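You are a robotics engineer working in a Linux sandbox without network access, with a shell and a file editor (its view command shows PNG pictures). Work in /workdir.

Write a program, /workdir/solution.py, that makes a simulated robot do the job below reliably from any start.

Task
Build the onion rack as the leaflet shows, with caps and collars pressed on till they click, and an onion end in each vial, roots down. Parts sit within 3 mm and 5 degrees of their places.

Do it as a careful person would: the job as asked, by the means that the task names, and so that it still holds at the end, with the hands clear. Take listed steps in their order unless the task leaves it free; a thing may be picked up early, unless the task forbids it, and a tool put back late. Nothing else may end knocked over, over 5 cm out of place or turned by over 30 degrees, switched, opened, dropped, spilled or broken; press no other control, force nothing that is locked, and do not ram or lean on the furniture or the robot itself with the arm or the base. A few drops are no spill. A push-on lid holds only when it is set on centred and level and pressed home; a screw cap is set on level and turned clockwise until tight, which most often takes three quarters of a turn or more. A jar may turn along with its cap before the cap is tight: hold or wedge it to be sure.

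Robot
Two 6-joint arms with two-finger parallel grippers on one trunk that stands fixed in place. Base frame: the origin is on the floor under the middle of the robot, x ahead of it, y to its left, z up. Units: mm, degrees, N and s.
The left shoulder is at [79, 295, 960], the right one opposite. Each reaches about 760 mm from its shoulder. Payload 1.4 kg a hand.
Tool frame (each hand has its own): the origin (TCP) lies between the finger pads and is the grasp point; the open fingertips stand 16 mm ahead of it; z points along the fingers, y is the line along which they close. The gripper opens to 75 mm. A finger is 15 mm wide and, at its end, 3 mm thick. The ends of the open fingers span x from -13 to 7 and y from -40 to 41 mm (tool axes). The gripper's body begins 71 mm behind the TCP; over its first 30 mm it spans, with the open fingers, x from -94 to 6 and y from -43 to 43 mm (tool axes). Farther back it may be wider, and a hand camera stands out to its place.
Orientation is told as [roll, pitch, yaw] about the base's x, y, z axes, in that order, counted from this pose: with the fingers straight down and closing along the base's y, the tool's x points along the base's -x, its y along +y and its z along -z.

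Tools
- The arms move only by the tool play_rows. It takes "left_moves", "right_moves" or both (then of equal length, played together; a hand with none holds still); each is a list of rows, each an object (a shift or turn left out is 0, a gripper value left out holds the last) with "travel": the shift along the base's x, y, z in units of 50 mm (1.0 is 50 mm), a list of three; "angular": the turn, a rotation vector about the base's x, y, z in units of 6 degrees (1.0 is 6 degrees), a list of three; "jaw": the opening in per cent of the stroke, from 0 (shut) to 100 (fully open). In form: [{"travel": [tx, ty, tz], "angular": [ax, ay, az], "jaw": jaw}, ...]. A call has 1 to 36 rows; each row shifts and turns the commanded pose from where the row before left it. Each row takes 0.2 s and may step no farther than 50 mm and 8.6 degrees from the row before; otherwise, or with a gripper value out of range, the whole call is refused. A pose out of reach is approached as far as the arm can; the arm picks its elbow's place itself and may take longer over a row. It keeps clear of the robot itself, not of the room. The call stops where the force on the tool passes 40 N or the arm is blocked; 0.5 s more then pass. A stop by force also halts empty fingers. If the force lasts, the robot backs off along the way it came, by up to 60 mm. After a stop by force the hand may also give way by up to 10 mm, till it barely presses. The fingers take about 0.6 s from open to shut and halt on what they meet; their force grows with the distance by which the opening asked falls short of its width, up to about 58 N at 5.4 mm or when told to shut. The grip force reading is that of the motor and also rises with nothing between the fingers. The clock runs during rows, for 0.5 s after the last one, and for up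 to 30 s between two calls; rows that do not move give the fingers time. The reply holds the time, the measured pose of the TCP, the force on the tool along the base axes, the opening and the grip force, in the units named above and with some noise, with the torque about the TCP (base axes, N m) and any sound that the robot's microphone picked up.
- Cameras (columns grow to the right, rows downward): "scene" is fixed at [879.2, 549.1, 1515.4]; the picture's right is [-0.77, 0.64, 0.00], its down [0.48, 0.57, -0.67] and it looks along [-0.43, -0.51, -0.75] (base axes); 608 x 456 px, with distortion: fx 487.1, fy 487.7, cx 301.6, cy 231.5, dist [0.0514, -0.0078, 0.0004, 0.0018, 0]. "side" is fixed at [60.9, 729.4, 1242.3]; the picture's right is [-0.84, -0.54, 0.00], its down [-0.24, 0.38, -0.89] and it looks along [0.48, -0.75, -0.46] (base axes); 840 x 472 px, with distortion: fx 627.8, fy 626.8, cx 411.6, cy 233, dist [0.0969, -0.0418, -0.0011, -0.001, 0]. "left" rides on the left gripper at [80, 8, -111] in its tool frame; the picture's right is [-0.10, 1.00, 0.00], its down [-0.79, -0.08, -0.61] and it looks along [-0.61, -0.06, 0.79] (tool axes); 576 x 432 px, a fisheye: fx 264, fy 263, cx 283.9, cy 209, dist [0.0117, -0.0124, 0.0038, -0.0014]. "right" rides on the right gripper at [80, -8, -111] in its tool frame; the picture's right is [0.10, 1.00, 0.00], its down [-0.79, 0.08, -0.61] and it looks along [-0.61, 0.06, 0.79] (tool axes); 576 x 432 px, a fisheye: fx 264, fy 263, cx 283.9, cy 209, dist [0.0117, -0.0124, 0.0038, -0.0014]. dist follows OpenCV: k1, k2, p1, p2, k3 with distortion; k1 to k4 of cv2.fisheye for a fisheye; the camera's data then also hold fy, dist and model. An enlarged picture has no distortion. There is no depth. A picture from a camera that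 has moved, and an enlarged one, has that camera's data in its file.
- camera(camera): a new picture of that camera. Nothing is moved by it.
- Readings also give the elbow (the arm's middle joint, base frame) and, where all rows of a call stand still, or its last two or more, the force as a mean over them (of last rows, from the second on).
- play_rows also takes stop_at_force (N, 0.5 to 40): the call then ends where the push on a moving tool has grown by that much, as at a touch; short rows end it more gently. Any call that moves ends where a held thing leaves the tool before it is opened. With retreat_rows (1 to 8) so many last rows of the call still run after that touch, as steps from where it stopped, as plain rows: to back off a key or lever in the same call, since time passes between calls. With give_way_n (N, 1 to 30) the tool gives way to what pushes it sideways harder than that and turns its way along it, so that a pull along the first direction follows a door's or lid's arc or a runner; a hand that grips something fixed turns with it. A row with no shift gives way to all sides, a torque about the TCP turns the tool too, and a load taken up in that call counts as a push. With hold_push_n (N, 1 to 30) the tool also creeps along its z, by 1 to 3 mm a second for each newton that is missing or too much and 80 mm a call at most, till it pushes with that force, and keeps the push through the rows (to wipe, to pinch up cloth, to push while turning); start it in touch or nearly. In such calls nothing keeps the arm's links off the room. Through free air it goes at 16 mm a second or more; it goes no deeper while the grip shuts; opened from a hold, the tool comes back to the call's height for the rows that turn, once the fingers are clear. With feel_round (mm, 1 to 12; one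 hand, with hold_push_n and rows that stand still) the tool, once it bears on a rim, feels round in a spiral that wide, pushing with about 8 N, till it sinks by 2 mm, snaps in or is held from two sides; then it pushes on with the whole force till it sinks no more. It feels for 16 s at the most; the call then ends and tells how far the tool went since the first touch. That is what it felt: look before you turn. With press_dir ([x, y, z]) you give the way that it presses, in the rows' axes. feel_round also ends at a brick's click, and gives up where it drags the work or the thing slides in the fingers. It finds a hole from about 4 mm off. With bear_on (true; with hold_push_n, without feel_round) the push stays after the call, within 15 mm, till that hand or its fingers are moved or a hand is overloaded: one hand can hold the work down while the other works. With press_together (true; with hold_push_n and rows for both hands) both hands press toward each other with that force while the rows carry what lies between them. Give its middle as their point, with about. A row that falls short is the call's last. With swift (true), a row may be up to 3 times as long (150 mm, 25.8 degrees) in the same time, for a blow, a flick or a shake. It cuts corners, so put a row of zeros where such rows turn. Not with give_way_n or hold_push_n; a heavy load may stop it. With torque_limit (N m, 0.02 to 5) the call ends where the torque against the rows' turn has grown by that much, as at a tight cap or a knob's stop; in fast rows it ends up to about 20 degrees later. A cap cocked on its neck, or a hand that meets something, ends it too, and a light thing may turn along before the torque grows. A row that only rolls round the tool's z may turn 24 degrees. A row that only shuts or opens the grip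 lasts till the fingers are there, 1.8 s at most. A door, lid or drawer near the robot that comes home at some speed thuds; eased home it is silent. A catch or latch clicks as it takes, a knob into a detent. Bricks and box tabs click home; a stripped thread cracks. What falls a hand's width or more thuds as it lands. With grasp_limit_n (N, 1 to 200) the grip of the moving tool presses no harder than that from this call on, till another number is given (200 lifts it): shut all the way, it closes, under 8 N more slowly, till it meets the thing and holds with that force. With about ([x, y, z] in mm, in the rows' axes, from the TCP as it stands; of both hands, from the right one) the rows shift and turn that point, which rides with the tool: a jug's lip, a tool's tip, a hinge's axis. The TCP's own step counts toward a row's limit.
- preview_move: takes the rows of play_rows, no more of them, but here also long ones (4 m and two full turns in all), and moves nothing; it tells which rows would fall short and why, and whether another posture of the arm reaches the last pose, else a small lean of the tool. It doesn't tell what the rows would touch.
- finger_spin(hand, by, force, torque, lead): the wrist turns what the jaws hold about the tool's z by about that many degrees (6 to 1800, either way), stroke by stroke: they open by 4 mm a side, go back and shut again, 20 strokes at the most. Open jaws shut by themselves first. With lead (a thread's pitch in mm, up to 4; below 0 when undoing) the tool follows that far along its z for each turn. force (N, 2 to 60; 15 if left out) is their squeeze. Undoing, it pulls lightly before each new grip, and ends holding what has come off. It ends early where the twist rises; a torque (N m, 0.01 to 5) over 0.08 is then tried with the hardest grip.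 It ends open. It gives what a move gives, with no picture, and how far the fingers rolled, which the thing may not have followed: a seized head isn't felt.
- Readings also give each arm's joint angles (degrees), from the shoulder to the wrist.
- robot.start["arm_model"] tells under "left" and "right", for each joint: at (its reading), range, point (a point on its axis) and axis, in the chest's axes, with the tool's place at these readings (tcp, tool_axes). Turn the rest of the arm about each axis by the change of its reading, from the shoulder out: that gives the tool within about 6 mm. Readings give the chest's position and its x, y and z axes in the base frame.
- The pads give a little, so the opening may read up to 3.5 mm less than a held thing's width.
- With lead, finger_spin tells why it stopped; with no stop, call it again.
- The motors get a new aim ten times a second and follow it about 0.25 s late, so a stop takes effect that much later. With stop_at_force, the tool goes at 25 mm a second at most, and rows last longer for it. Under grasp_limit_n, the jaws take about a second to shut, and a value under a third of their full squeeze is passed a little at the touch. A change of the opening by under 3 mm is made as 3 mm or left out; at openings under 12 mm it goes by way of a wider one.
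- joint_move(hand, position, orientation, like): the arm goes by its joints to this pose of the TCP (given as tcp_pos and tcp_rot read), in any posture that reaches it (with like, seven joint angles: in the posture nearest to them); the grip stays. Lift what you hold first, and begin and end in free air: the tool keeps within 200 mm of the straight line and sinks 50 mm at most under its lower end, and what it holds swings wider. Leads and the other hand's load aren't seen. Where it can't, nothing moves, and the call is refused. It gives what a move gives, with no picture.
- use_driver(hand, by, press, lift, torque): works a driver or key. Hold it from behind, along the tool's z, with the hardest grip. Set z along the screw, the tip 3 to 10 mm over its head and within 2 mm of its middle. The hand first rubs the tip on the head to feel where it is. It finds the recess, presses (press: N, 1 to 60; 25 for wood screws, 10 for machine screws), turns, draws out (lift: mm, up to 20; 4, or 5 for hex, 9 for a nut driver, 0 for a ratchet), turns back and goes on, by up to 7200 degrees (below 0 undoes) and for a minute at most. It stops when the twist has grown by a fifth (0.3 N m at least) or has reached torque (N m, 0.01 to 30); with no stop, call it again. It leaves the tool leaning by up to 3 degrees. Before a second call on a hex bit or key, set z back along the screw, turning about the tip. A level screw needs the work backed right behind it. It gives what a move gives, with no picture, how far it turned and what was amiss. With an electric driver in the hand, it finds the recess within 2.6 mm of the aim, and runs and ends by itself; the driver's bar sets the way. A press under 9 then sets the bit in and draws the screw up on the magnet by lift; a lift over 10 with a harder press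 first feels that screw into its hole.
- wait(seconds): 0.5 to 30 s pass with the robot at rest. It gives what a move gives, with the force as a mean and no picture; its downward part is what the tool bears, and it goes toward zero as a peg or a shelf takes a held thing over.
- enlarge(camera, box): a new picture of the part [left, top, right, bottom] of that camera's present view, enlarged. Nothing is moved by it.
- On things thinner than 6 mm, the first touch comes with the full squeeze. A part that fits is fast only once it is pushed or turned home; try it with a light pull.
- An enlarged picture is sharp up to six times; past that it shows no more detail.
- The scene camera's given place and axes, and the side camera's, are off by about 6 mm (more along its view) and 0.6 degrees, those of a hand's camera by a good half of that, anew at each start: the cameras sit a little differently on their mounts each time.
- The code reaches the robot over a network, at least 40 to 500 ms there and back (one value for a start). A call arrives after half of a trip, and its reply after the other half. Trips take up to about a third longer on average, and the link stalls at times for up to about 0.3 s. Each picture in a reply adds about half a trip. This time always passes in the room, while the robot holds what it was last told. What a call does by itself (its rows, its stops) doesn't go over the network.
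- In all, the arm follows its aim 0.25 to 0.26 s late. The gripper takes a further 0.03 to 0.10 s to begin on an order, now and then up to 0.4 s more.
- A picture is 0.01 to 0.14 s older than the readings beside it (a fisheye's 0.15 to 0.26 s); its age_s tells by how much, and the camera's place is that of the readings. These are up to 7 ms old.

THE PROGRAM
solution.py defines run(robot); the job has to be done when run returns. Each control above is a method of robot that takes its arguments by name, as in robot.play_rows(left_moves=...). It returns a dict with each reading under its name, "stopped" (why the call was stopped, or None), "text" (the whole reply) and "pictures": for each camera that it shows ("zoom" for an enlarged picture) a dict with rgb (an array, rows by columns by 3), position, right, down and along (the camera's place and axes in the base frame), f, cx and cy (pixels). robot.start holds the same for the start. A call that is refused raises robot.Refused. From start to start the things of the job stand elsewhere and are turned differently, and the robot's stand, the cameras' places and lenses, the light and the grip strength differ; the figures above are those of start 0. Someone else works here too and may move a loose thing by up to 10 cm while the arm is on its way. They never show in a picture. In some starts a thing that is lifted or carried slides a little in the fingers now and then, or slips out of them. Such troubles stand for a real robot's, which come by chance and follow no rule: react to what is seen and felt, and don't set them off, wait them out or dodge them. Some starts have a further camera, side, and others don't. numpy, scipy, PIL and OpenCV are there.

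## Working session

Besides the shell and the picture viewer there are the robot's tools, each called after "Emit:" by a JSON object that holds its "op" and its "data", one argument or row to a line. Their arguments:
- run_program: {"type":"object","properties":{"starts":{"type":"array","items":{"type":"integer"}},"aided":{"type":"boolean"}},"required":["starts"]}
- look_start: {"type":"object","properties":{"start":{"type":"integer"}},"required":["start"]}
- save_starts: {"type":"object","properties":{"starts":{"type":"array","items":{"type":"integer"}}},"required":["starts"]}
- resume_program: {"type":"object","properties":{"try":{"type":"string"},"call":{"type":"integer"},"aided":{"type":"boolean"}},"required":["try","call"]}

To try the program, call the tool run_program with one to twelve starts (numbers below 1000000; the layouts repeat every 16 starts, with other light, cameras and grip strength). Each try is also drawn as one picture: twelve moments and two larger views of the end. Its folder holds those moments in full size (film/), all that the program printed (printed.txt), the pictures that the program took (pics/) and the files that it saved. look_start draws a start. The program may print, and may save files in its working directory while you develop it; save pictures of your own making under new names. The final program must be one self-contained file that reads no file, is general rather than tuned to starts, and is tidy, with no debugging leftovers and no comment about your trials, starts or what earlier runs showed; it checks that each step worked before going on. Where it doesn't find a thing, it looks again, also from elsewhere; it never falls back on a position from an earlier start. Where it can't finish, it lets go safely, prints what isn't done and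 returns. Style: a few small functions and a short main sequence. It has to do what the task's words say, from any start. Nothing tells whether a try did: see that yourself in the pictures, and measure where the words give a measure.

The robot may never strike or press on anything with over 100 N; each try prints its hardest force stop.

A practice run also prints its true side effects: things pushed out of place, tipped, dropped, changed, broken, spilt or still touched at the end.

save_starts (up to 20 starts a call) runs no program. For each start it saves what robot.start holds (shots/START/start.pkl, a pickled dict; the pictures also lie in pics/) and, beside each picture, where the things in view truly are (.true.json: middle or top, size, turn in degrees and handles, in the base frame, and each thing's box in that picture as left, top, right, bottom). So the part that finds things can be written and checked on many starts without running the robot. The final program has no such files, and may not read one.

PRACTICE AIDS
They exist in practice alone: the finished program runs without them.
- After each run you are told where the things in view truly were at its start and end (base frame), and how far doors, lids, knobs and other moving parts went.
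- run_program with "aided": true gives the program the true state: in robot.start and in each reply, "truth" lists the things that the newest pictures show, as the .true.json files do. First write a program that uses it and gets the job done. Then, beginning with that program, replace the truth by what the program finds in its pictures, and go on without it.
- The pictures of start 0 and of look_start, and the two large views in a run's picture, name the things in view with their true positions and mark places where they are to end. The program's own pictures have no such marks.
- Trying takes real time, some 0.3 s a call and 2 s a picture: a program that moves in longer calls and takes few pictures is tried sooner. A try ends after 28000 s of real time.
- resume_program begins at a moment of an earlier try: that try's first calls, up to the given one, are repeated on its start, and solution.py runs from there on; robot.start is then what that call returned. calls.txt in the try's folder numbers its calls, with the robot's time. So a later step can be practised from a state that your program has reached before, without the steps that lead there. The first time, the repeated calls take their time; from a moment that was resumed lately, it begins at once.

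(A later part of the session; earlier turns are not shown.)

```bash
cd /workdir && cat src/8_handle.py
```

```text
# ---------------------------------------------------------------- handling parts

SEEN = 0.4  # the share of its edges by which a thing counts as seen
# Some parts go straight down into their places. After a miss, the aim is nudged along the camera's line of sight, where
# it is least sure. The others are drawn in sideways, and after a miss that way is swung round.
NUDGES = {'rail': 2, 'cap': 2.5, 'onion': 6}
ATTEMPTS = [(0, 0), (0, 0), (40, -1), (-40, 1), (0, -2)]
# How a part may have swung about the line of the grip, rolled, or slid down, and how loosely it sits otherwise.
Slack = namedtuple('Slack', 'swings rolls slides spread', defaults=(range(-20, 21, 5), [0], [0], [3, 3, 1, 1, 1, 2]))
SLACKS = {
    'post': Slack(slides=(0, 7, 14)),
    'rail': Slack(range(-5, 36, 5), (0, -2, 2, -4, 4), spread=[3, 3, 1, 1.5, 1.5, 2]),
    'cap': Slack(),
    'vial': Slack(slides=(0, 7, 14)),
    'collar': Slack(),
    'onion': Slack([0], spread=[3, 0.5, 1, 1, 1, 0.2]),
}


def look_round(arm, things, margin=12):
    return arm.look(None if things[0].kind == 'rail' else np.vstack([thing.skin for thing in things]), margin)


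def lift(arm, height):
    arm.glide(raised(arm.pose, height), 10)
    arm.rest()


def attainable(arm, pose, things):
    return arm.solve(pose)[1] > -2 and room(pose, hand_balls(arm.gap), things).min() > -4


def line_up(bench, arm, part, grasp):
    """Brings the open fingers down round a loose part, and looks at it twice on the way."""
    others = bench.things(part)
    yaw = 0.01 if GRIPS[part.kind].headings is ROUND and tilt_of(part.pose) < 45 else 4
    flat = part.kind in STANDS and room(part.pose @ grasp, hand_balls(0), []).min() < 4
    travel(arm, raised(part.pose @ grasp, 45), bench.things())
    for heights, reach, turns in ([22], 16, yaws_of(part)), ([9, -3 * flat], 3, [0]):
        view = look_round(arm, [part], 8 + 1.5 * reach)
        if refit(view, [part], others, shift(part.middle), [6, 6, 2, 0.3, 0.3, yaw], reach, turns, SEEN) < SEEN:
            raise Trouble(f'the {part.kind} is not where it was seen')
        if not attainable(arm, raised(part.pose @ grasp, 2), others):
            raise Trouble(f'the {part.kind} cannot be gripped as planned')
        arm.descend(part.pose @ grasp, heights)


def pick(bench, arm, part, grasp):
    """Grips a loose part and lifts it."""
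    grip = GRIPS[part.kind]
    by_end = abs(grasp[0, 3]) > 100
    gap = FULL_GAP if by_end else grip.gap
    bench.make_room(arm)
    arm.jaw = 100 * gap / FULL_GAP
    line_up(bench, arm, part, grasp)
    error = gap_between(np.eye(4), inv(arm.pose) @ part.pose @ grasp)
    arm.play([arm.target] * 6, gap=grip.shut, grasp_limit_n=200 if grip.shut else 60)
    if not arm.grips or all(abs(arm.gap + 1.5 - hold[4]) > 3.5 for hold in grip.holds):
        arm.play([arm.target] * 2, gap=gap)
        lift(arm, 35)
        raise Trouble(f'the fingers did not close properly on the {part.kind}')
    if part.kind == 'rail':  # the pads turn it square to themselves
        grasp = displaced(grasp, np.r_[0, 0, 0, -wrap(yaw_of(grasp @ turn('z', 90)), 180) * Z])
    arm.load, arm.source = Thing(part.kind, twist(error * [1, 0, 1, 0, 1, 0]) @ inv(grasp)), part.pose
    bench.loose.remove(part)
    lift(arm, 30)


def release(arm):
    arm.relax()
    kind, arm.load = arm.load.kind, None
    arm.play([arm.target] * 2, gap=max(GRIPS[kind].gap, arm.gap + 15))
    lift(arm, 35)


def look_at_load(arm, view, others):
    """Corrects the load's pose in the hand from a picture, and tells whether it is seen. It turns most easily about
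    the line of the grip, but a slim onion does not show that to the camera."""
    tool, slack, axes = view.pose @ inv(arm.mount), SLACKS[arm.load.kind], arm.load.pose[:3, :3].T
    changes = list(product(slack.slides, slack.rolls))
    guesses = [arm.load.moved(tool @ twist(np.r_[-slide * axes[2], roll * axes[1]])) for slide, roll in changes]
    pivot = tool @ shift(0, 0, 8) @ turn('x', 90)
    shares = [refit(view, [guess], others, pivot, slack.spread, 7, slack.swings) for guess in guesses]
    best = np.argmax(shares - np.abs(changes) @ [0.005, 0.03])
    if shares[best] >= SEEN:
        arm.load.pose = inv(tool) @ guesses[best].pose
    return shares[best] >= SEEN


def tool_for(arm, goal, height=0, aside=(0, 0, 0), spin=(0, 0, 0)):
    """The tool's pose that has the load's foot at a height over its goal, moved aside and turned about that foot."""
    return displaced(raised(goal, height), np.r_[aside, spin]) @ inv(arm.load.pose)


def set_down(bench, arm, goal):
    """Puts the load down on the table, under a pose just over it."""
    travel(arm, tool_for(arm, goal, 25), bench.things())
    look_at_load(arm, look_round(arm, [arm.held]), bench.things())
    arm.descend(tool_for(arm, goal), [10, 3])
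    arm.rest()
    arm.bear([(tool_for(arm, goal, -3), -1 * Z, 4)], np.zeros(3))
    bench.loose.append(Thing(arm.load.kind, raised(goal, -3)))
    release(arm)


def put_away(bench, arm):
    """Puts the load down wherever that is easiest, or else back where it came from, leaning no more than the way it
    sits in the hand demands."""
    kind, grip, skin = arm.load.kind, GRIPS[arm.load.kind], Thing(arm.load.kind, np.eye(4)).skin
    poses = free_poses([arm], kind, lies(kind, arm.source), bench.table, bench.things()) or [raised(arm.source, 3)]
    poses = (np.array(poses)[:, None] @ turn('z', grip.headings[:, 0] - grip.headings[0, 0])).reshape(-1, 4, 4)
    bench.make_room(arm)
    for lean in 0, 12, -12, 25, -25, 45, -45:
        goals = poses @ twist(np.r_[0, 0, 0, lean * arm.load.pose[1, :3]])
        goals[:, 2, 3] += carry(poses, skin)[..., 2].min(1) - carry(goals, skin)[..., 2].min(1)
        costs = strain(arm, raised(goals, 3) @ inv(arm.load.pose), grip.gap, bench.things())
        if np.isfinite(costs).any():
            set_down(bench, arm, goals[costs.argmin()])
            bench.loose[-1].pose = raised(poses[costs.argmin()], -3)
            return
    raise Trouble(f'there is no room to put the {kind} down')


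def sight(bench, arm, goal, reach):
    """Corrects what is known of the load and of the rack by a look at both. Returns where the goal, which is given in
    the base's axes, then lies."""
    kind, seat = arm.load.kind, SEATS[arm.load.kind]
    mouth = Thing('mouth', raised(bench.rack[0].pose @ goal, seat.mouth), [(28, 28, 0, -10, 0)])
    view = look_round(arm, [arm.held, mouth])
    if not look_at_load(arm, view, bench.rack):
        raise Trouble(f'the {kind} is not in the hand as it was gripped')
    if kind == 'onion':
        view = look_round(arm, [mouth], 80)
    pivot, spread = shift(mouth.pose[:3, 3]), [4, 4, 3, 0.5, 0.5, 1]
    share = refit(view, bench.rack, [arm.held], pivot, spread, reach, (0, -1.5, 1.5), SEEN)
    if share < SEEN and (kind != 'onion' or view.shows(view.project(mouth.skin)).mean() > 0.7):
        raise Trouble('the rack is not where it was seen')
    place = bench.rack[0].pose @ goal
    if not attainable(arm, tool_for(arm, place, max(0, seat.free - 3)), bench.things()):
        raise Trouble(f'the {kind} cannot be put in as it now sits in the hand')
    return place


def height_over(arm, goal):
    """How far the load's highest end is over its goal."""
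    return (arm.held.skin - Thing(arm.load.kind, goal).skin)[:, 2].max()


def way_in(arm, goal, swing):
    """The level direction in which the load's foot is drawn into its hole, or zeros if it is to go straight down."""
    if arm.load.kind in NUDGES:
        return np.zeros(3)
    way = turn('z', swing)[:3, :3] @ (arm.foot - goal)[:3, 3] * [1, 1, 0]
    if arm.load.kind == 'post':
        way = max((goal[:3, :3] @ [a, b, 0] for a in (-1, 1) for b in (-1, 1)), key=way.dot) * [1, 1, 0]
    return way / norm(way)


def slanted(arm, goal, way, height):
    """The tool's pose that has the load's foot at a height, a little short of its hole, its leading edge dipped."""
    return tool_for(arm, goal, height, -7 * way, 8 * np.cross(Z, way))


def enter(arm, goal, way):
    """Lowers the load's foot into the mouth of its hole. A dipped edge is drawn against the hole's wall first."""
    seat = SEATS[arm.load.kind]
    start = slanted(arm, goal, way, seat.mouth)
    arm.descend(start, [9, 4.5])
    arm.rest()
    if way.any():
        steps = [(start, -2 * Z, 4), (raised(shift(7 * way) @ start, -1), 2 * way - 2.5 * Z, 6),
                 (tool_for(arm, goal, seat.mouth - 3), 1.5 * way - 2.5 * Z, 5)]
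    else:
        steps = [(raised(start, -3), 0 * Z, 3)]
    arm.bear(steps + [(tool_for(arm, goal, max(0, seat.mouth - 12)), -2 * Z, 4)], arm.load.pose[:3, 3])
    return height_over(arm, goal) < seat.entered


def sink(arm, goal):
    """Lowers a part that has entered its hole, and rocks it about the hole's mouth if it catches."""
    seat = SEATS[arm.load.kind]
    mouth = shift(goal[:3, 3] + (seat.mouth - 6) * Z)
    for rock in 0, 2, 3.5:
        steps, height = [], height_over(arm, goal)
        if rock:
            for angle in np.arange(20) * 40:
                cone = twist(np.r_[0, 0, 0, min(1, angle / 360) * rock * turn('z', angle)[:3, 0]])
                steps.append((mouth @ cone @ inv(mouth) @ tool_for(arm, goal, height - 3), -2.5 * Z, 1))
        elif height > seat.drop + 25:
            steps.append((tool_for(arm, goal, seat.drop + 14), 0 * Z, 10))
        push = 0 if seat.drop else -2
        arm.bear(steps + [(tool_for(arm, goal, seat.drop + 2), push * Z, 5)], arm.load.pose[:3, 3])
        if height_over(arm, goal) < seat.free:
            return True
    return False


def press(arm, goal):
    """Presses the load home, harder and harder until it clicks."""
    foot, pose = arm.load.pose[:3, 3], arm.pose
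    for force in 12, 19, 26, 32:
        if arm.clicks or not arm.bear([(pose, -force * Z, 4), (pose, -force * Z, 2)], foot):
            break
    arm.bear([(pose, -2 * Z, 5)], foot)
    return arm.clicks > 0


def check_seat(bench, arm, part):
    """Looks at a part that has been put in. Counts it to the rack or, if it is not seated, to the loose parts."""
    place = inv(bench.rack[0].pose) @ part.pose
    for search in ([0.5, 0.5, 4, 2, 2, 0.5], 8), ASKEW:
        view = look_round(arm, [part])
        sure = refit(view, bench.rack, [part], shift(part.middle), [3, 3, 2, 0.5, 0.5, 1], 5, least=SEEN) > 0.5
        part.pose = bench.rack[0].pose @ place
        seen = Thing(part.kind, part.pose)
        share = refit(view, [seen], bench.rack, shift(part.pose[:3, 3]), *search)
        if sure and share > 0.55 and norm(seen.middle - part.middle) < (6 if part.kind == 'onion' else 3.5):
            return bench.rack.append(part)
        lift(arm, 20)
    if not sure or share < 0.65:
        raise Trouble(f'the {part.kind} is not to be seen in its place')
    bench.loose.append(seen)


def insert(bench, arm, goal):
    """Sets the load into its place on the rack and lets go of it."""
    kind, seat, place = arm.load.kind, SEATS[arm.load.kind], goal
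    goal = inv(bench.rack[0].pose) @ goal
    arm.clicks = 0
    travel(arm, slanted(arm, place, way_in(arm, place, 0), seat.hover), bench.things())
    for attempt, (swing, nudge) in enumerate(ATTEMPTS):
        way, aside = way_in(arm, place, swing), shift(nudge * NUDGES.get(kind, 0) * np.cross(arm.pose[:3, 1], Z))
        if attempt:
            arm.glide(slanted(arm, aside @ place, way, seat.hover), 10)
        place = sight(bench, arm, goal, 10 if kind == 'onion' else 18)
        arm.descend(slanted(arm, aside @ place, way, seat.mouth), [(seat.hover - seat.mouth) / 2 + 1])
        place = sight(bench, arm, goal, 4)
        if (enter(arm, aside @ place, way) or arm.clicks) and (sink if seat.free else press)(arm, place):
            release(arm)
            part = Thing(kind, place)
            return check_seat(bench, arm, part) if seat.free else bench.rack.append(part)
        arm.relax()
        lift(arm, seat.mouth + 16 - height_over(arm, place))
    raise Trouble(f'the {kind} does not go into its place')


def stands_true(bench, arm, onion):
    """Looks whether an onion stands upright in the middle of its vial, along the line in which the fingers close."""
    view = look_round(arm, [onion])
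    sure = refit(view, bench.rack, (), shift(onion.middle), [4, 4, 3, 0.5, 0.5, 1], 10, (0, -1.5, 1.5), SEEN) > 0.5
    seen, opaque = Thing('onion', onion.pose), [part for part in bench.rack if part.kind not in ('vial', 'onion')]
    share = refit(view, [seen], opaque, shift(onion.middle), [2, 2, 1, 3, 3, 0.01], 3)
    off, lean = np.array([seen.middle - onion.middle, seen.pose[:3, 2] - onion.pose[:3, 2]]) @ arm.pose[:3, 1]
    return sure and share > SEEN and abs(off) < 1.8 and abs(np.degrees(lean)) < 2.5


def straighten(bench, onion, heading):
    """Pinches an onion's top lightly over the middle of its vial till, seen from a heading, it stands true."""
    bench.set_rack(bench.rack[0].pose)
    grip, headings = GRIPS['onion'], heading + yaw_of(inv(onion.pose) @ bench.rack[0].pose) + np.array([[0], [180]])
    pinches = (tool_pose([0, 0, 113], headings, np.arange(10, 61, 5)) @ shift(0, 0, -8)).reshape(-1, 4, 4)
    costs = {arm: strain(arm, onion.pose @ pinches, grip.gap, bench.things(onion)) for arm in bench.arms}
    arm = min(costs, key=lambda arm: costs[arm].min())
    if not np.isfinite(costs[arm].min()):
        return False
    pinch = pinches[costs[arm].argmin()]
    bench.make_room(arm)
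    arm.jaw = 100 * grip.gap / FULL_GAP
    travel(arm, raised(onion.pose @ pinch, 38), bench.things())
    for _ in range(8):
        if stands_true(bench, arm, onion):
            return True
        arm.descend(onion.pose @ pinch, [20, 8, 0])
        arm.play([arm.target] * 6, gap=0, grasp_limit_n=3)
        arm.play([arm.target] * 2, gap=grip.gap)
        lift(arm, 38)
    return stands_true(bench, arm, onion)
```

```bash
cd /workdir && cat src/9_job.py; cat dev/t83.py
```

```text
# ---------------------------------------------------------------- the job

DETOUR = 8
QUARTERS = [(450, 250), (450, -300), (620, -200), (620, 150)]


def plan(bench, kind):
    """The easiest next move for a loose part of a kind: the part, the move, and whether it ends on the rack. One that
    is caught on the rack goes first. If no grasp suits both ends of its way, a part is first put down elsewhere."""
    arms, things, drop = bench.arms, bench.things(), SEATS[kind].drop
    starts = {part: rate(arms, kind, part.pose, bench.things(part)) for part in bench.loose if part.kind == kind}
    if not starts:
        raise Trouble(f'no loose {kind} is to be seen')
    caught = [part for part in starts if bench.carries(part)]
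    starts = {part: starts[part] for part in caught or starts}
    ends = [rate(arms, kind, raised(bench.seat(kind, x), drop), bench.things(*caught)) for x in bench.vacant(kind)]
    options = []
    for (part, start), end in product(starts.items(), ends):
        move = best_move(kind, start, end)
        options.append((move.cost, part, move._replace(goal=raised(move.goal, -drop)), True))
    if min(option[0] for option in options) > 3 * DETOUR:
        for pose in free_poses(arms, kind, any(lies(kind, part.pose) for part in starts), bench.table, things):
            stop = rate(arms, kind, pose, things)
            onward = min(best_move(kind, stop, end).cost for end in ends)
            for part, start in starts.items():
                move = best_move(kind, start, stop)
                options.append((move.cost + onward + DETOUR, part, move, False))
    cost, *choice = min(options, key=lambda option: option[0])
    if not np.isfinite(cost):
        raise Trouble(f'no hand can take the next {kind} to its place')
    return choice


def advance(bench, kind):
    """Makes the next move with a part of a kind, and remembers the tool's pose if that goes wrong."""
    bench.set_rack(bench.rack[0].pose)
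    part, move, final = plan(bench, kind)
    pose = part.pose @ move.grasp
    try:
        pick(bench, move.arm, part, move.grasp)
        pose = move.goal @ move.grasp
        (insert if final else set_down)(bench, move.arm, move.goal)
    except Trouble:
        move.arm.mishaps.append(pose)
        bench.focus = pose[:2, 3]
        raise


def empty_hands(bench):
    for arm in bench.arms:
        if arm.load:
            put_away(bench, arm)


def install(bench, kind):
    """Puts all parts of a kind onto the rack. After each mishap it looks round again."""
    for attempt in range(6 + 3 * len(SEATS[kind].places)):
        try:
            if bench.focus is not None:
                look_again(bench, kind)
                empty_hands(bench)
            if bench.vacant(kind):
                advance(bench, kind)
            if not bench.vacant(kind):
                return
        except Trouble as trouble:
            print(f'Looking again: {trouble}.')
            if bench.focus is None:
                bench.focus = QUARTERS[attempt % 4]
    raise Trouble(f'not every {kind} could be put in')


def true_up(bench):
    """Makes sure, from two sides, that each onion stands upright in the middle of its vial."""
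    onions = [part for part in bench.rack if part.kind == 'onion']
    if not all([straighten(bench, onion, heading) for heading, onion in product((45, 135), onions)]):
        raise Trouble('an onion is not seen to stand upright in the middle of its vial')


def run(robot):
    bench = Bench(robot)
    try:
        survey(bench)
        for kind in SEATS:
            install(bench, kind)
        true_up(bench)
        print('The rack is built.')
    except (Trouble, robot.Refused) as trouble:
        missing = [f'{len(bench.vacant(kind))} x {kind}' for kind in SEATS if bench.vacant(kind)]
        print(f'Not done, because {trouble}. Still to be put in: {", ".join(missing) or "nothing"}.')
        with suppress(Trouble, robot.Refused):
            empty_hands(bench)
    for arm in bench.arms:
        with suppress(Trouble, robot.Refused):
            park(arm, bench.things())
"""states of the bench at the first put-down of the rail in layout 0"""
from t_plan import *
from fits import records
def state(key,stock=2):
    st=None; cal={}; k=0; load=None; src=None
    for n,name,kw,r in records(key):
        if st is None:
            st=r
            for p in st['pictures'].values(): p['rgb']=cv2.imdecode(p['png'],1)
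            b=Bench(Fake(st))
        if name!='note': continue
        if kw.get('what')=='cal':
            a=b.arms[kw['side']=='right']; a.zero,a.flex,a.mount,a.foot,a.offset=kw['zero'],kw['flex'],kw['mount'],kw['foot'],kw['offset']
        if kw.get('what')=='align' and kw['things'][0][0]=='rail':
            if list(kw['spread'])==[3,3,1,1.5,1.5,2]:
                if load is None or load[2]!=n or kw['share']>load[1]: load=(Thing('rail',inv(kw['tool'])@kw['move']@kw['things'][0][1]),kw['share'],n)
            elif list(kw['spread'])[:2]==[6,6]: src=kw['move']@kw['things'][0][1]
        if kw.get('what')=='stock':
            k+=1
            if k==stock:
                T=[Thing(*t) for t in kw['things']]; b.rack=T[:kw['rack']]
                b.loose=[t for t in T[kw['rack']:] if t.kind in SEATS]; b.fixtures=[t for t in T[kw['rack']:] if t.kind not in SEATS]
                b.table=Thing('table',*kw['table']); b.arms[0].load=load[0]; b.arms[0].source=src
                return b
def space(pose,b): return min(t.distance(Thing('rail',pose).skin*[1,1,0]+[0,0,TABLE+4]).min() for t in b.things())
if __name__=='__main__':
  for key in '028_start128','028_start144','029_start96','039_start192':
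    b=state(key); arm=b.arms[0]; grip=GRIPS['rail']; pickle.dump(b,open('/tmp/st_%s.pkl'%key,'wb'))
    print(key,'table',b.table.skin.min(0)[:2],b.table.skin.max(0)[:2],'rel pitch',describe(inv(arm.load.pose)), [(t.kind,*t.middle[:2].astype(int).tolist()) for t in b.loose if t.middle[1]>0])
    for p in free_poses([arm],'rail',False,b.table,b.things())+[raised(arm.source,3)]:
        c=[]
        for lean in 0,12,25,32,38,45,-12,-25,-32,-38,-45:
            G=p@turn('z',[0,180])@twist(np.r_[0,0,0,lean*arm.load.pose[1,:3]]); G[:,2,3]+=25*abs(np.sin(np.radians(lean)))
            c.append(strain(arm,raised(G,3)@inv(arm.load.pose),grip.gap,b.things()).min())
        stop=rate(b.arms,'rail',p,b.things()); end=rate(b.arms,'rail',b.seat('rail',0),b.things()); m=best_move('rail',stop,end)
        print('  ',p[:2,3].astype(int),'yaw %.0f space %.0f'%(yaw_of(p),space(p,b)),np.round(c),'onward %.0f'%m.cost,describe(p@m.grasp),m.grasp[0,3].round())
```

```bash
cd /workdir && ls runs | tail -30; cat runs/041_start208/printed.txt | head -30; cat src/7_survey.py
```

```text
035_start177
035_start181
036_start174
037_start174
038_start174
039_start178
039_start179
039_start180
039_start182
039_start183
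039_start184
039_start185
039_start186
039_start187
039_start188
039_start191
039_start192
040_start179
041_start200
041_start201
041_start202
041_start203
041_start204
041_start205
041_start206
041_start207
041_start208
041_start209
041_start210
041_start211
Looking again: the rail cannot be put in as it now sits in the hand.
Looking again: there is no room to put the rail down.
Looking again: there is no room to put the rail down.
Looking again: there is no room to put the rail down.
Looking again: there is no room to put the rail down.
Looking again: there is no room to put the rail down.
Looking again: there is no room to put the rail down.
Looking again: there is no room to put the rail down.
Looking again: there is no room to put the rail down.
Not done, because not every rail could be put in. Still to be put in: 1 x rail, 2 x cap, 4 x vial, 4 x collar, 4 x onion.


# ---------------------------------------------------------------- surveying the bench

# The spread, reach and turns with which to fit a part that may be caught askew over its seat.
ASKEW = [4, 4, 8, 5, 5, 2], 20, range(-6, 7, 2)


class Bench:
    """The arms, and what is known of the table, the rack so far, the loose parts and the fixtures round them. After a
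    mishap, the focus is the spot that needs another look."""

    def __init__(self, robot):
        self.arms = [Arm(robot, side) for side in ('left', 'right')]
        self.table, self.focus, self.rack, self.loose = None, None, [], []
        self.fixtures = [Thing('platform', shift(0, 0, 700), [(165, 440, 0, 0, 150)])]

    def things(self, *but):
        return [thing for thing in self.rack + self.loose + self.fixtures if thing not in but]

    def seat(self, kind, x):
        return self.rack[0].pose @ shift(x, 0, SEATS[kind].height)

    def vacant(self, kind):
        """The places along the base where a kind of part is still missing."""
        taken = [part.pose for part in self.rack if part.kind == kind]
        return [x for x in SEATS[kind].places if all(norm((pose - self.seat(kind, x))[:2, 3]) > 20 for pose in taken)]

    def carries(self, part):
        """Whether a loose part is caught on the rack."""
        return self.rack[0].distance(np.array([[*part.middle[:2], TABLE + 14]]))[0] < 0

    def set_rack(self, pose):
        """Takes the base, with all that is on it, to stand level at a pose."""
        motion = level(pose) @ inv(self.rack[0].pose)
        for part in self.rack:
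            part.pose = motion @ part.pose

    def make_room(self, arm):
        for other in self.arms:
            if other is not arm:
                park(other, self.things())


def viewpoint(arm, target, heading, pitch, height, aside):
    """A pose with the tool at the height from which the camera sees the target well above the fingers, or as near to
    that as the arm reaches."""
    pose = tool_pose([0, 0, height], heading, pitch)
    eye, sight = (pose @ arm.mount)[:3, 3], pose[:3, :3] @ [-0.3, aside, 0.95]
    pose = shift(target - eye - sight * (target[2] - eye[2]) / sight[2]) @ pose
    inward = (arm.foot[:3, 3] - pose[:3, 3]) * [1, 1, 0]
    poses = shift(np.outer(np.linspace(0, 0.4, 101), inward)) @ pose
    return poses[np.minimum(arm.solve(poses)[1], 10).argmax()]


def lookouts(arm):
    """Poses from which an arm's camera overlooks the table."""
    return [tool_pose([x, arm.sign * y, z], arm.sign * heading, pitch) for x, y, z, heading, pitch in
            [(420, 70, 970, -10, 18), (470, 310, 980, -5, 22), (350, 350, 950, 0, 0), (350, 130, 950, 0, 0)]]


def lookouts_on(arm, centre):
    """Poses from which an arm's camera sees a point on the table, in postures that differ widely, one of them with the
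    elbow nearly straight."""
    way = (centre - arm.foot[:3, 3]) * [1, 1, 0]
    bearing = np.degrees(np.arctan2(way[1], way[0]))
    poses = [viewpoint(arm, centre, bearing + arm.sign * swing, pitch, TABLE + height, arm.sign * aside) for
             swing, pitch, height, aside in [(-30, 10, 160, 0.2), (-25, 35, 160, -0.2), (0, 25, 230, 0),
                                             (45, 35, 160, 0.2), (45, 5, 170, -0.2)]]
    poses.insert(3, viewpoint(arm, centre + 0.3 * way, bearing, max(-3, (norm(way) - 490) / 6), TABLE + 170, 0))
    return [pose for pose in poses if arm.solve(pose)[1] > 3]


def calibrate(arm, base):
    """Calibrates an arm on the base, whose pose the first arm finds. Returns that pose and the views taken."""
    views, sightings, tips_found, seen = [], [], False, base
    poses = lookouts(arm)
    while poses:
        arm.glide(poses.pop(0), straight=False)
        tips_found = arm.find_fingertips()
        views.append(arm.look())
        guesses = [seen] if sightings else spot_base(views[-1], TABLE + np.array([0, 18, -18, 36, -36]))
        share, pose = fit_base(views[-1], guesses)
        if share < 0.75:
            continue
        if not sightings:
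            seen = level(pose)
            poses += lookouts_on(arm, seen[:3, 3])
        sightings.append((views[-1].q, inv(pose) @ views[-1].pose))
        seen = arm.calibrate(sightings, level(seen))
    if len(sightings) < 3 or not tips_found:
        raise Trouble(f'the {arm.side} arm could not calibrate itself on the base')
    base = level(seen) if base is None else base
    if base[:3, 0] @ seen[:3, 0] < 0:
        seen = seen @ turn('z', 180)
    arm.foot = base @ inv(seen) @ arm.shoulder
    for view in views:
        view.pose = arm.true(view.q) @ arm.mount
    return base, views


def take_stock(bench, views):
    """Finds the parts that are on the table."""
    known = bench.rack + [thing for thing in bench.fixtures if thing.kind == 'leaflet']
    stands = [thing for thing in bench.fixtures if thing.kind == 'stand']
    taken = [part.kind for part in bench.loose + [arm.load for arm in bench.arms if arm.load]]
    for kind in 'rail', 'post', 'cap', 'collar', 'onion', 'vial':
        count = len(bench.vacant(kind)) - taken.count(kind)
        if count > 0:
            bench.loose += find_parts(views, kind, count, known + bench.loose, bench.table, stands)
    if not stands:
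        bench.fixtures += [stand for part in bench.loose if part.kind in STANDS for stand in stands_under(part)]


def survey(bench):
    """Calibrates the arms and finds everything on the table."""
    base, views = None, []
    for arm in bench.arms:
        bench.make_room(arm)
        base, taken = calibrate(arm, base)
        views += taken
    bench.rack = [Thing('base', base)]
    leaflet = find_leaflet(views)
    bench.table = find_table(views, [*bench.rack, leaflet])
    wall = Thing('wall', shift(500, bench.table.skin[:, 1].min() - 110, TABLE), [(600, 100, 0, 0, 600)])
    behind = Thing('leaflet', level(leaflet.pose) @ shift(100, 0, 0), [(90, 212, 0, 0, 15)])
    bench.fixtures += [leaflet, behind, wall]
    take_stock(bench, views)


def tour(bench, arm, poses):
    """The views from those of the poses that the hand can get to, if need be a little higher."""
    bench.make_room(arm)
    for pose in poses:
        higher = shift(np.outer(np.arange(0, 120, 20), Z)) @ pose
        clear = (room(higher, bulk(arm), bench.things()).min(1) > 30) & (arm.solve(higher)[1] > 0)
        if clear.any():
            with suppress(Trouble):
                travel(arm, higher[clear.argmax()], bench.things())
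                view = arm.look()
                if arm.load:
                    view.cover(arm.held.skin)
                else:
                    arm.jaw = 100.0
                yield view


def find_rack(bench, views):
    """Finds the base, with all that is on it, standing level where it was or else anywhere."""
    base, *parts = bench.rack
    parts = [part.moved(inv(base.pose)) for part in parts]
    for anywhere in False, True:
        fits = []
        for view in views:
            guesses = [guess @ turn('z', 180 * (guess[:3, 0] @ base.pose[:3, 0] < 0))
                       for guess in (spot_base(view, [TABLE]) if anywhere else [base.pose])]
            share, pose = fit_base(view, guesses, parts)
            fits.append((share * (tilt_of(pose) < 2.5 and abs(pose[2, 3] - TABLE) < 8), pose))
        share, pose = max(fits, key=lambda fit: fit[0])
        if share > 0.55:
            return bench.set_rack(pose)


def find_on_rack(bench, views, kind):
    """Finds the parts of a kind that have slid into their places unseen, and the rail if it is caught on a peg."""
    for x in bench.vacant(kind) if SEATS[kind].free else []:
        seat = bench.seat(kind, x)
        part = Thing(kind, seat)
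        fitted = kind == 'rail' and any(refit(view, [part], bench.rack, seat, *ASKEW, 0.7) >= 0.7 for view in views[:3])
        if confirm(views, part, bench.rack) > 0.65 and norm((part.pose - seat)[:3, 3]) < 7:
            bench.rack.append(Thing(kind, seat))
        elif fitted:
            bench.loose.append(part)


def look_again(bench, kind):
    """Surveys the table anew, and its focus most of all."""
    views, spot, bench.focus = [], np.r_[bench.focus, TABLE], None
    for arm in bench.arms:
        views += tour(bench, arm, lookouts(arm) + (lookouts_on(arm, spot) if arm.sign * spot[1] > -100 else []))
    if not views:
        raise Trouble('the hands cannot get to where they see the table')
    views.sort(key=lambda view: -view.shows(view.project(bench.rack[0].skin)).mean())
    bench.loose = []
    find_rack(bench, views[:4])
    find_on_rack(bench, views, kind)
    take_stock(bench, views)
```

```bash
cd /workdir && cat src/1_geometry.py src/2_parts.py
```

```text
"""Builds the green onion rack: posts, rail, caps, vials, collars and onions, in the leaflet's order.

Poses are 4 x 4 matrices in mm, angles are in degrees. Each arm first calibrates itself on the slate base, and
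every part is then found, gripped, lined up and checked by fitting its outline to the hand cameras' pictures.
"""
from collections import namedtuple
from contextlib import suppress
from functools import lru_cache
from itertools import product

import cv2
import numpy as np
from scipy import ndimage
from scipy.optimize import least_squares
from scipy.spatial.transform import Rotation

X, Y, Z = np.eye(3)
inv = np.linalg.inv
norm = np.linalg.norm


class Trouble(Exception):
    """A step did not work out."""


# ---------------------------------------------------------------- geometry

def shift(*v):
    v = np.asarray(v[0] if len(v) == 1 else v, float)
    pose = np.tile(np.eye(4), v.shape[:-1] + (1, 1))
    pose[..., :3, 3] = v
    return pose


def turn(axis, angle):
    angle = np.radians(angle)
    i, j = {'x': (1, 2), 'y': (2, 0), 'z': (0, 1)}[axis]
    pose = np.tile(np.eye(4), np.shape(angle) + (1, 1))
    pose[..., i, i] = pose[..., j, j] = np.cos(angle)
    pose[..., j, i], pose[..., i, j] = np.sin(angle), -np.sin(angle)
    return pose


def frame(axes, origin):
    pose = shift(origin)
    pose[:3, :3] = Rotation.from_matrix(axes).as_matrix()
    return pose


def twist(v):
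    """The pose for three shifts and a rotation vector."""
    pose = shift(v[:3])
    pose[:3, :3] = cv2.Rodrigues(np.radians(v[3:]))[0]
    return pose


def gap_between(a, b):
    """The shift and the rotation vector, both in base axes, that lead from pose a to pose b."""
    spin = Rotation.from_matrix(b[:3, :3] @ a[:3, :3].T).as_rotvec(degrees=True)
    return np.r_[b[:3, 3] - a[:3, 3], spin]


def displaced(pose, v):
    """The pose shifted, and turned about its own origin, by v in base axes."""
    return shift(pose[:3, 3]) @ twist(v) @ shift(-pose[:3, 3]) @ pose


def carry(pose, points):
    return np.asarray(points, float) @ np.swapaxes(pose[..., :3, :3], -1, -2) + pose[..., None, :3, 3]


def raised(pose, height):
    return shift(0, 0, height) @ pose


def yaw_of(pose):
    return np.degrees(np.arctan2(pose[1, 0], pose[0, 0]))


def tilt_of(pose):
    return np.degrees(np.arccos(np.clip(pose[2, 2], -1, 1)))


def wrap(angle, period=360):
    return (angle + period / 2) % period - period / 2


def grid(xs, ys, step, z):
    x, y = np.meshgrid(np.arange(*xs, step), np.arange(*ys, step), indexing='ij')
    return np.dstack([x, y, np.full(x.shape, z)])


def tool_pose(point, heading, pitch):
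    """The tool at a point with its pads upright, its fingers leaning by pitch from straight down toward heading."""
    return shift(point) @ turn('z', heading) @ turn('y', 180 - np.asarray(pitch))


# ---------------------------------------------------------------- the parts

TABLE, TABLE_WIDTH = 740.0, 935
SOCKETS, WELLS = (-132, 132), (-84, -28, 28, 84)
# A part is a stack of boxes and cylinders, each (half length, half width, radius, bottom, top), from its foot up.
SHAPES = {
    'base': [(155, 45, 0, 0, 28)],
    'rail': [(152, 25, 0, 0, 12)],
    'post': [(12.8, 12.8, 0, 0.2, 57.8), (0, 0, 6, 58, 77), (0, 0, 4, 77, 80)],
    'cap': [(0, 0, 12, 0, 17.8)],
    'vial': [(0, 0, 16, 0, 88)],
    'collar': [(0, 0, 12.3, 0, 7), (0, 0, 17, 7, 19)],
    'onion': [(0, 0, 4.4, 0, 120), (0, 0, 0.1, 120, 135)],
    'leaflet': [(1, 212, 0, 0, 300)],
}
# Openings in a part's top, each (place along x, half side, radius).
HOLES = {
    'base': [(x, 13.5, 0) for x in SOCKETS] + [(x, 0, 16.7) for x in WELLS],
    'rail': [(x, 0, 6.6) for x in SOCKETS] + [(x, 0, 16.7) for x in WELLS],
    'collar': [(0, 0, 12)],
}
# An onion's outline from its roots up, and the rings that show in a vial's glass, as (radius, height).
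ONION = [(5.2, 0.3), (5, 4), (3.2, 8.9), (5.7, 12.3), (6.4, 20.4), (5.5, 40), (5.1, 70), (4.75, 122.6), (2.6, 124.3),
         (2.45, 129), (0.7, 135)]
VIAL = [(16, 4.2), (13.5, 4.2), (16, 88), (13.5, 87.5)]
# Where the foot is of an onion, or of a fallen post, that lies over the origin.
LYING = {'onion': (-80, 0, 5.5), 'post': (-35, 0, 12.8)}
# In the leaflet's order: each kind's places along the base and its foot's height there. Then, counted from there, the
# heights at which the foot is lined up, meets its hole or peg, has entered, may be let go, and is meant to be let go.
Seat = namedtuple('Seat', 'places height hover mouth entered free drop')
SEATS = {
    'post': Seat(SOCKETS, 14, 42, 14, 7, 5, 0),
    'rail': Seat((0,), 72, 50, 22, 11.5, 11.5, 0),
    'cap': Seat(SOCKETS, 84, 38, 10, 6, 0, 0),
    'vial': Seat(WELLS, 14, 98, 70, 62, 9, 0),
    'collar': Seat(WELLS, 95, 35, 7, 4, 0, 0),
    'onion': Seat(WELLS, 18, 114, 96, 84, 50, 35),
}


class Thing:
    """A part or an obstacle at a pose."""

    def __init__(self, kind, pose, solids=None):
        self.kind, self.pose, self.solids = kind, pose, solids or SHAPES[kind]
        self.height = self.solids[-1][4]

    @property
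    def middle(self):
        return carry(self.pose, [[0, 0, self.height / 2]])[0]

    @property
    def skin(self):
        """Points all round the thing."""
        points = [outline(hx, hy, radius, z, 14)[0] for hx, hy, radius, low, high in self.solids
                  for z in np.linspace(low, high, 2 + int((high - low) / 30))]
        return carry(self.pose, np.vstack(points))

    def moved(self, motion):
        return Thing(self.kind, motion @ self.pose, self.solids)

    def distance(self, points):
        """How far points lie outside the thing."""
        p = carry(inv(self.pose), points)
        best = np.inf
        for hx, hy, radius, low, high in self.solids:
            dx, dy = np.abs(p[..., 0]) - hx, np.abs(p[..., 1]) - hy
            side = np.hypot(np.maximum(dx, 0), np.maximum(dy, 0)) + np.minimum(np.maximum(dx, dy), 0) - radius
            end = np.maximum(low - p[..., 2], p[..., 2] - high)
            outside = np.hypot(np.maximum(side, 0), np.maximum(end, 0))
            best = np.minimum(best, outside + np.minimum(np.maximum(side, end), 0))
        return best

    def hides(self, eye, points, margin):
        """Which points the thing, grown by the margin, hides from the eye, or each from its own eye."""
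        start = carry(inv(self.pose), np.atleast_2d(eye))
        ray = carry(inv(self.pose), points) - start + 1e-9
        hidden = np.zeros(len(points), bool)
        for hx, hy, radius, low, high in self.solids:
            a = (np.array([-hx - radius, -hy - radius, low]) - margin - start) / ray
            b = (np.array([hx + radius, hy + radius, high]) + margin - start) / ray
            enter, leave = np.minimum(a, b).max(1), np.maximum(a, b).min(1)
            if radius:
                length = (ray[:, :2] ** 2).sum(1)
                nearest = -(ray * start)[:, :2].sum(1) / length
                chord = nearest ** 2 - ((start[:, :2] ** 2).sum(1) - (radius + margin) ** 2) / length
                half = np.sqrt(np.maximum(chord, 0))
                enter, leave = np.maximum(enter, nearest - half), np.minimum(leave, nearest + half)
            hidden |= (enter < leave) & (enter < 1) & (leave > 0)
        return hidden

    def edges(self, eye):
        """Points on the edges that the thing shows to the eye, and the edges' directions there."""
        ex, ey, _ = carry(inv(self.pose), [eye])[0] + 1e-9
        points, directions = joined(self.lines(ex, ey))
        shown = ~self.hides(eye, carry(self.pose, points), -0.15)
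        lines = [(points[shown], directions[shown])]
        if self.kind == 'vial':
            lines += [outline(0, 0, radius, z, 3 if z < 10 else 2) for radius, z in VIAL]
            lines += [segment((*side, 8), (*side, 86), 2.5) for side in flanks(13.5, ex, ey)]
        points, directions = joined(lines)
        return carry(self.pose, points), directions @ self.pose[:3, :3].T

    def lines(self, ex, ey):
        """The thing's edges and its outline from one side, in its own axes."""
        if self.kind == 'onion':
            return [outline(0, 0, 4.7, 0, 2)] + [segment((*a * side, low), (*b * side, high), 3)
                    for side in flanks(1, ex, ey) for (a, low), (b, high) in zip(ONION, ONION[1:])]
        step = 5.0 if self.kind in ('base', 'rail') else 2.0
        lines = [outline(half, half, radius, self.height, step, x) for x, half, radius in HOLES.get(self.kind, [])]
        for hx, hy, radius, low, high in self.solids:
            if self.kind != 'vial':
                lines.append(outline(hx, hy, radius, high, step))
            if self.kind != 'base':
                corners = flanks(radius, ex, ey) if radius else [(hx, hy), (-hx, hy), (-hx, -hy), (hx, -hy)]
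                lines += [segment((*corner, low), (*corner, high), 2.0) for corner in corners]
                lines.append(outline(hx, hy, radius, low, step))
        return lines


def joined(pieces):
    return [np.vstack(column) for column in zip(*pieces)]


def flanks(radius, ex, ey):
    """The two points of a circle that make its outline, seen from a point in its plane."""
    angles = np.arctan2(ey, ex) + np.array([-1, 1]) * np.arccos(min(1, radius / np.hypot(ex, ey)))
    return radius * np.c_[np.cos(angles), np.sin(angles)]


def resting(kind, yaw, lying):
    """A part's pose where it stands or lies over the origin."""
    return turn('z', yaw) @ (shift(LYING[kind]) @ turn('y', 90) if lying else np.eye(4))


def lies(kind, pose):
    return kind == 'onion' or kind in LYING and tilt_of(pose) > 45


def level(pose):
    """The pose stood upright on the table."""
    return shift(*pose[:2, 3], TABLE) @ turn('z', yaw_of(pose))


def segment(a, b, step):
    a, b = np.array(a, float), np.array(b, float)
    count = max(3, int(norm(b - a) / step))
    return a + np.outer((np.arange(count) + 0.5) / count, b - a), np.tile((b - a) / norm(b - a), (count, 1))


def outline(hx, hy, radius, z, step, x=0):
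    """Points and directions round a level circle or rectangle."""
    if radius:
        a = np.linspace(0, 2 * np.pi, max(12, int(2 * np.pi * radius / step)), endpoint=False)
        return np.c_[x + radius * np.cos(a), radius * np.sin(a), z + 0 * a], np.c_[-np.sin(a), np.cos(a), 0 * a]
    corners = [(x + hx, hy, z), (x - hx, hy, z), (x - hx, -hy, z), (x + hx, -hy, z)]
    return joined(segment(corners[i - 1], corners[i], step) for i in range(4))
```

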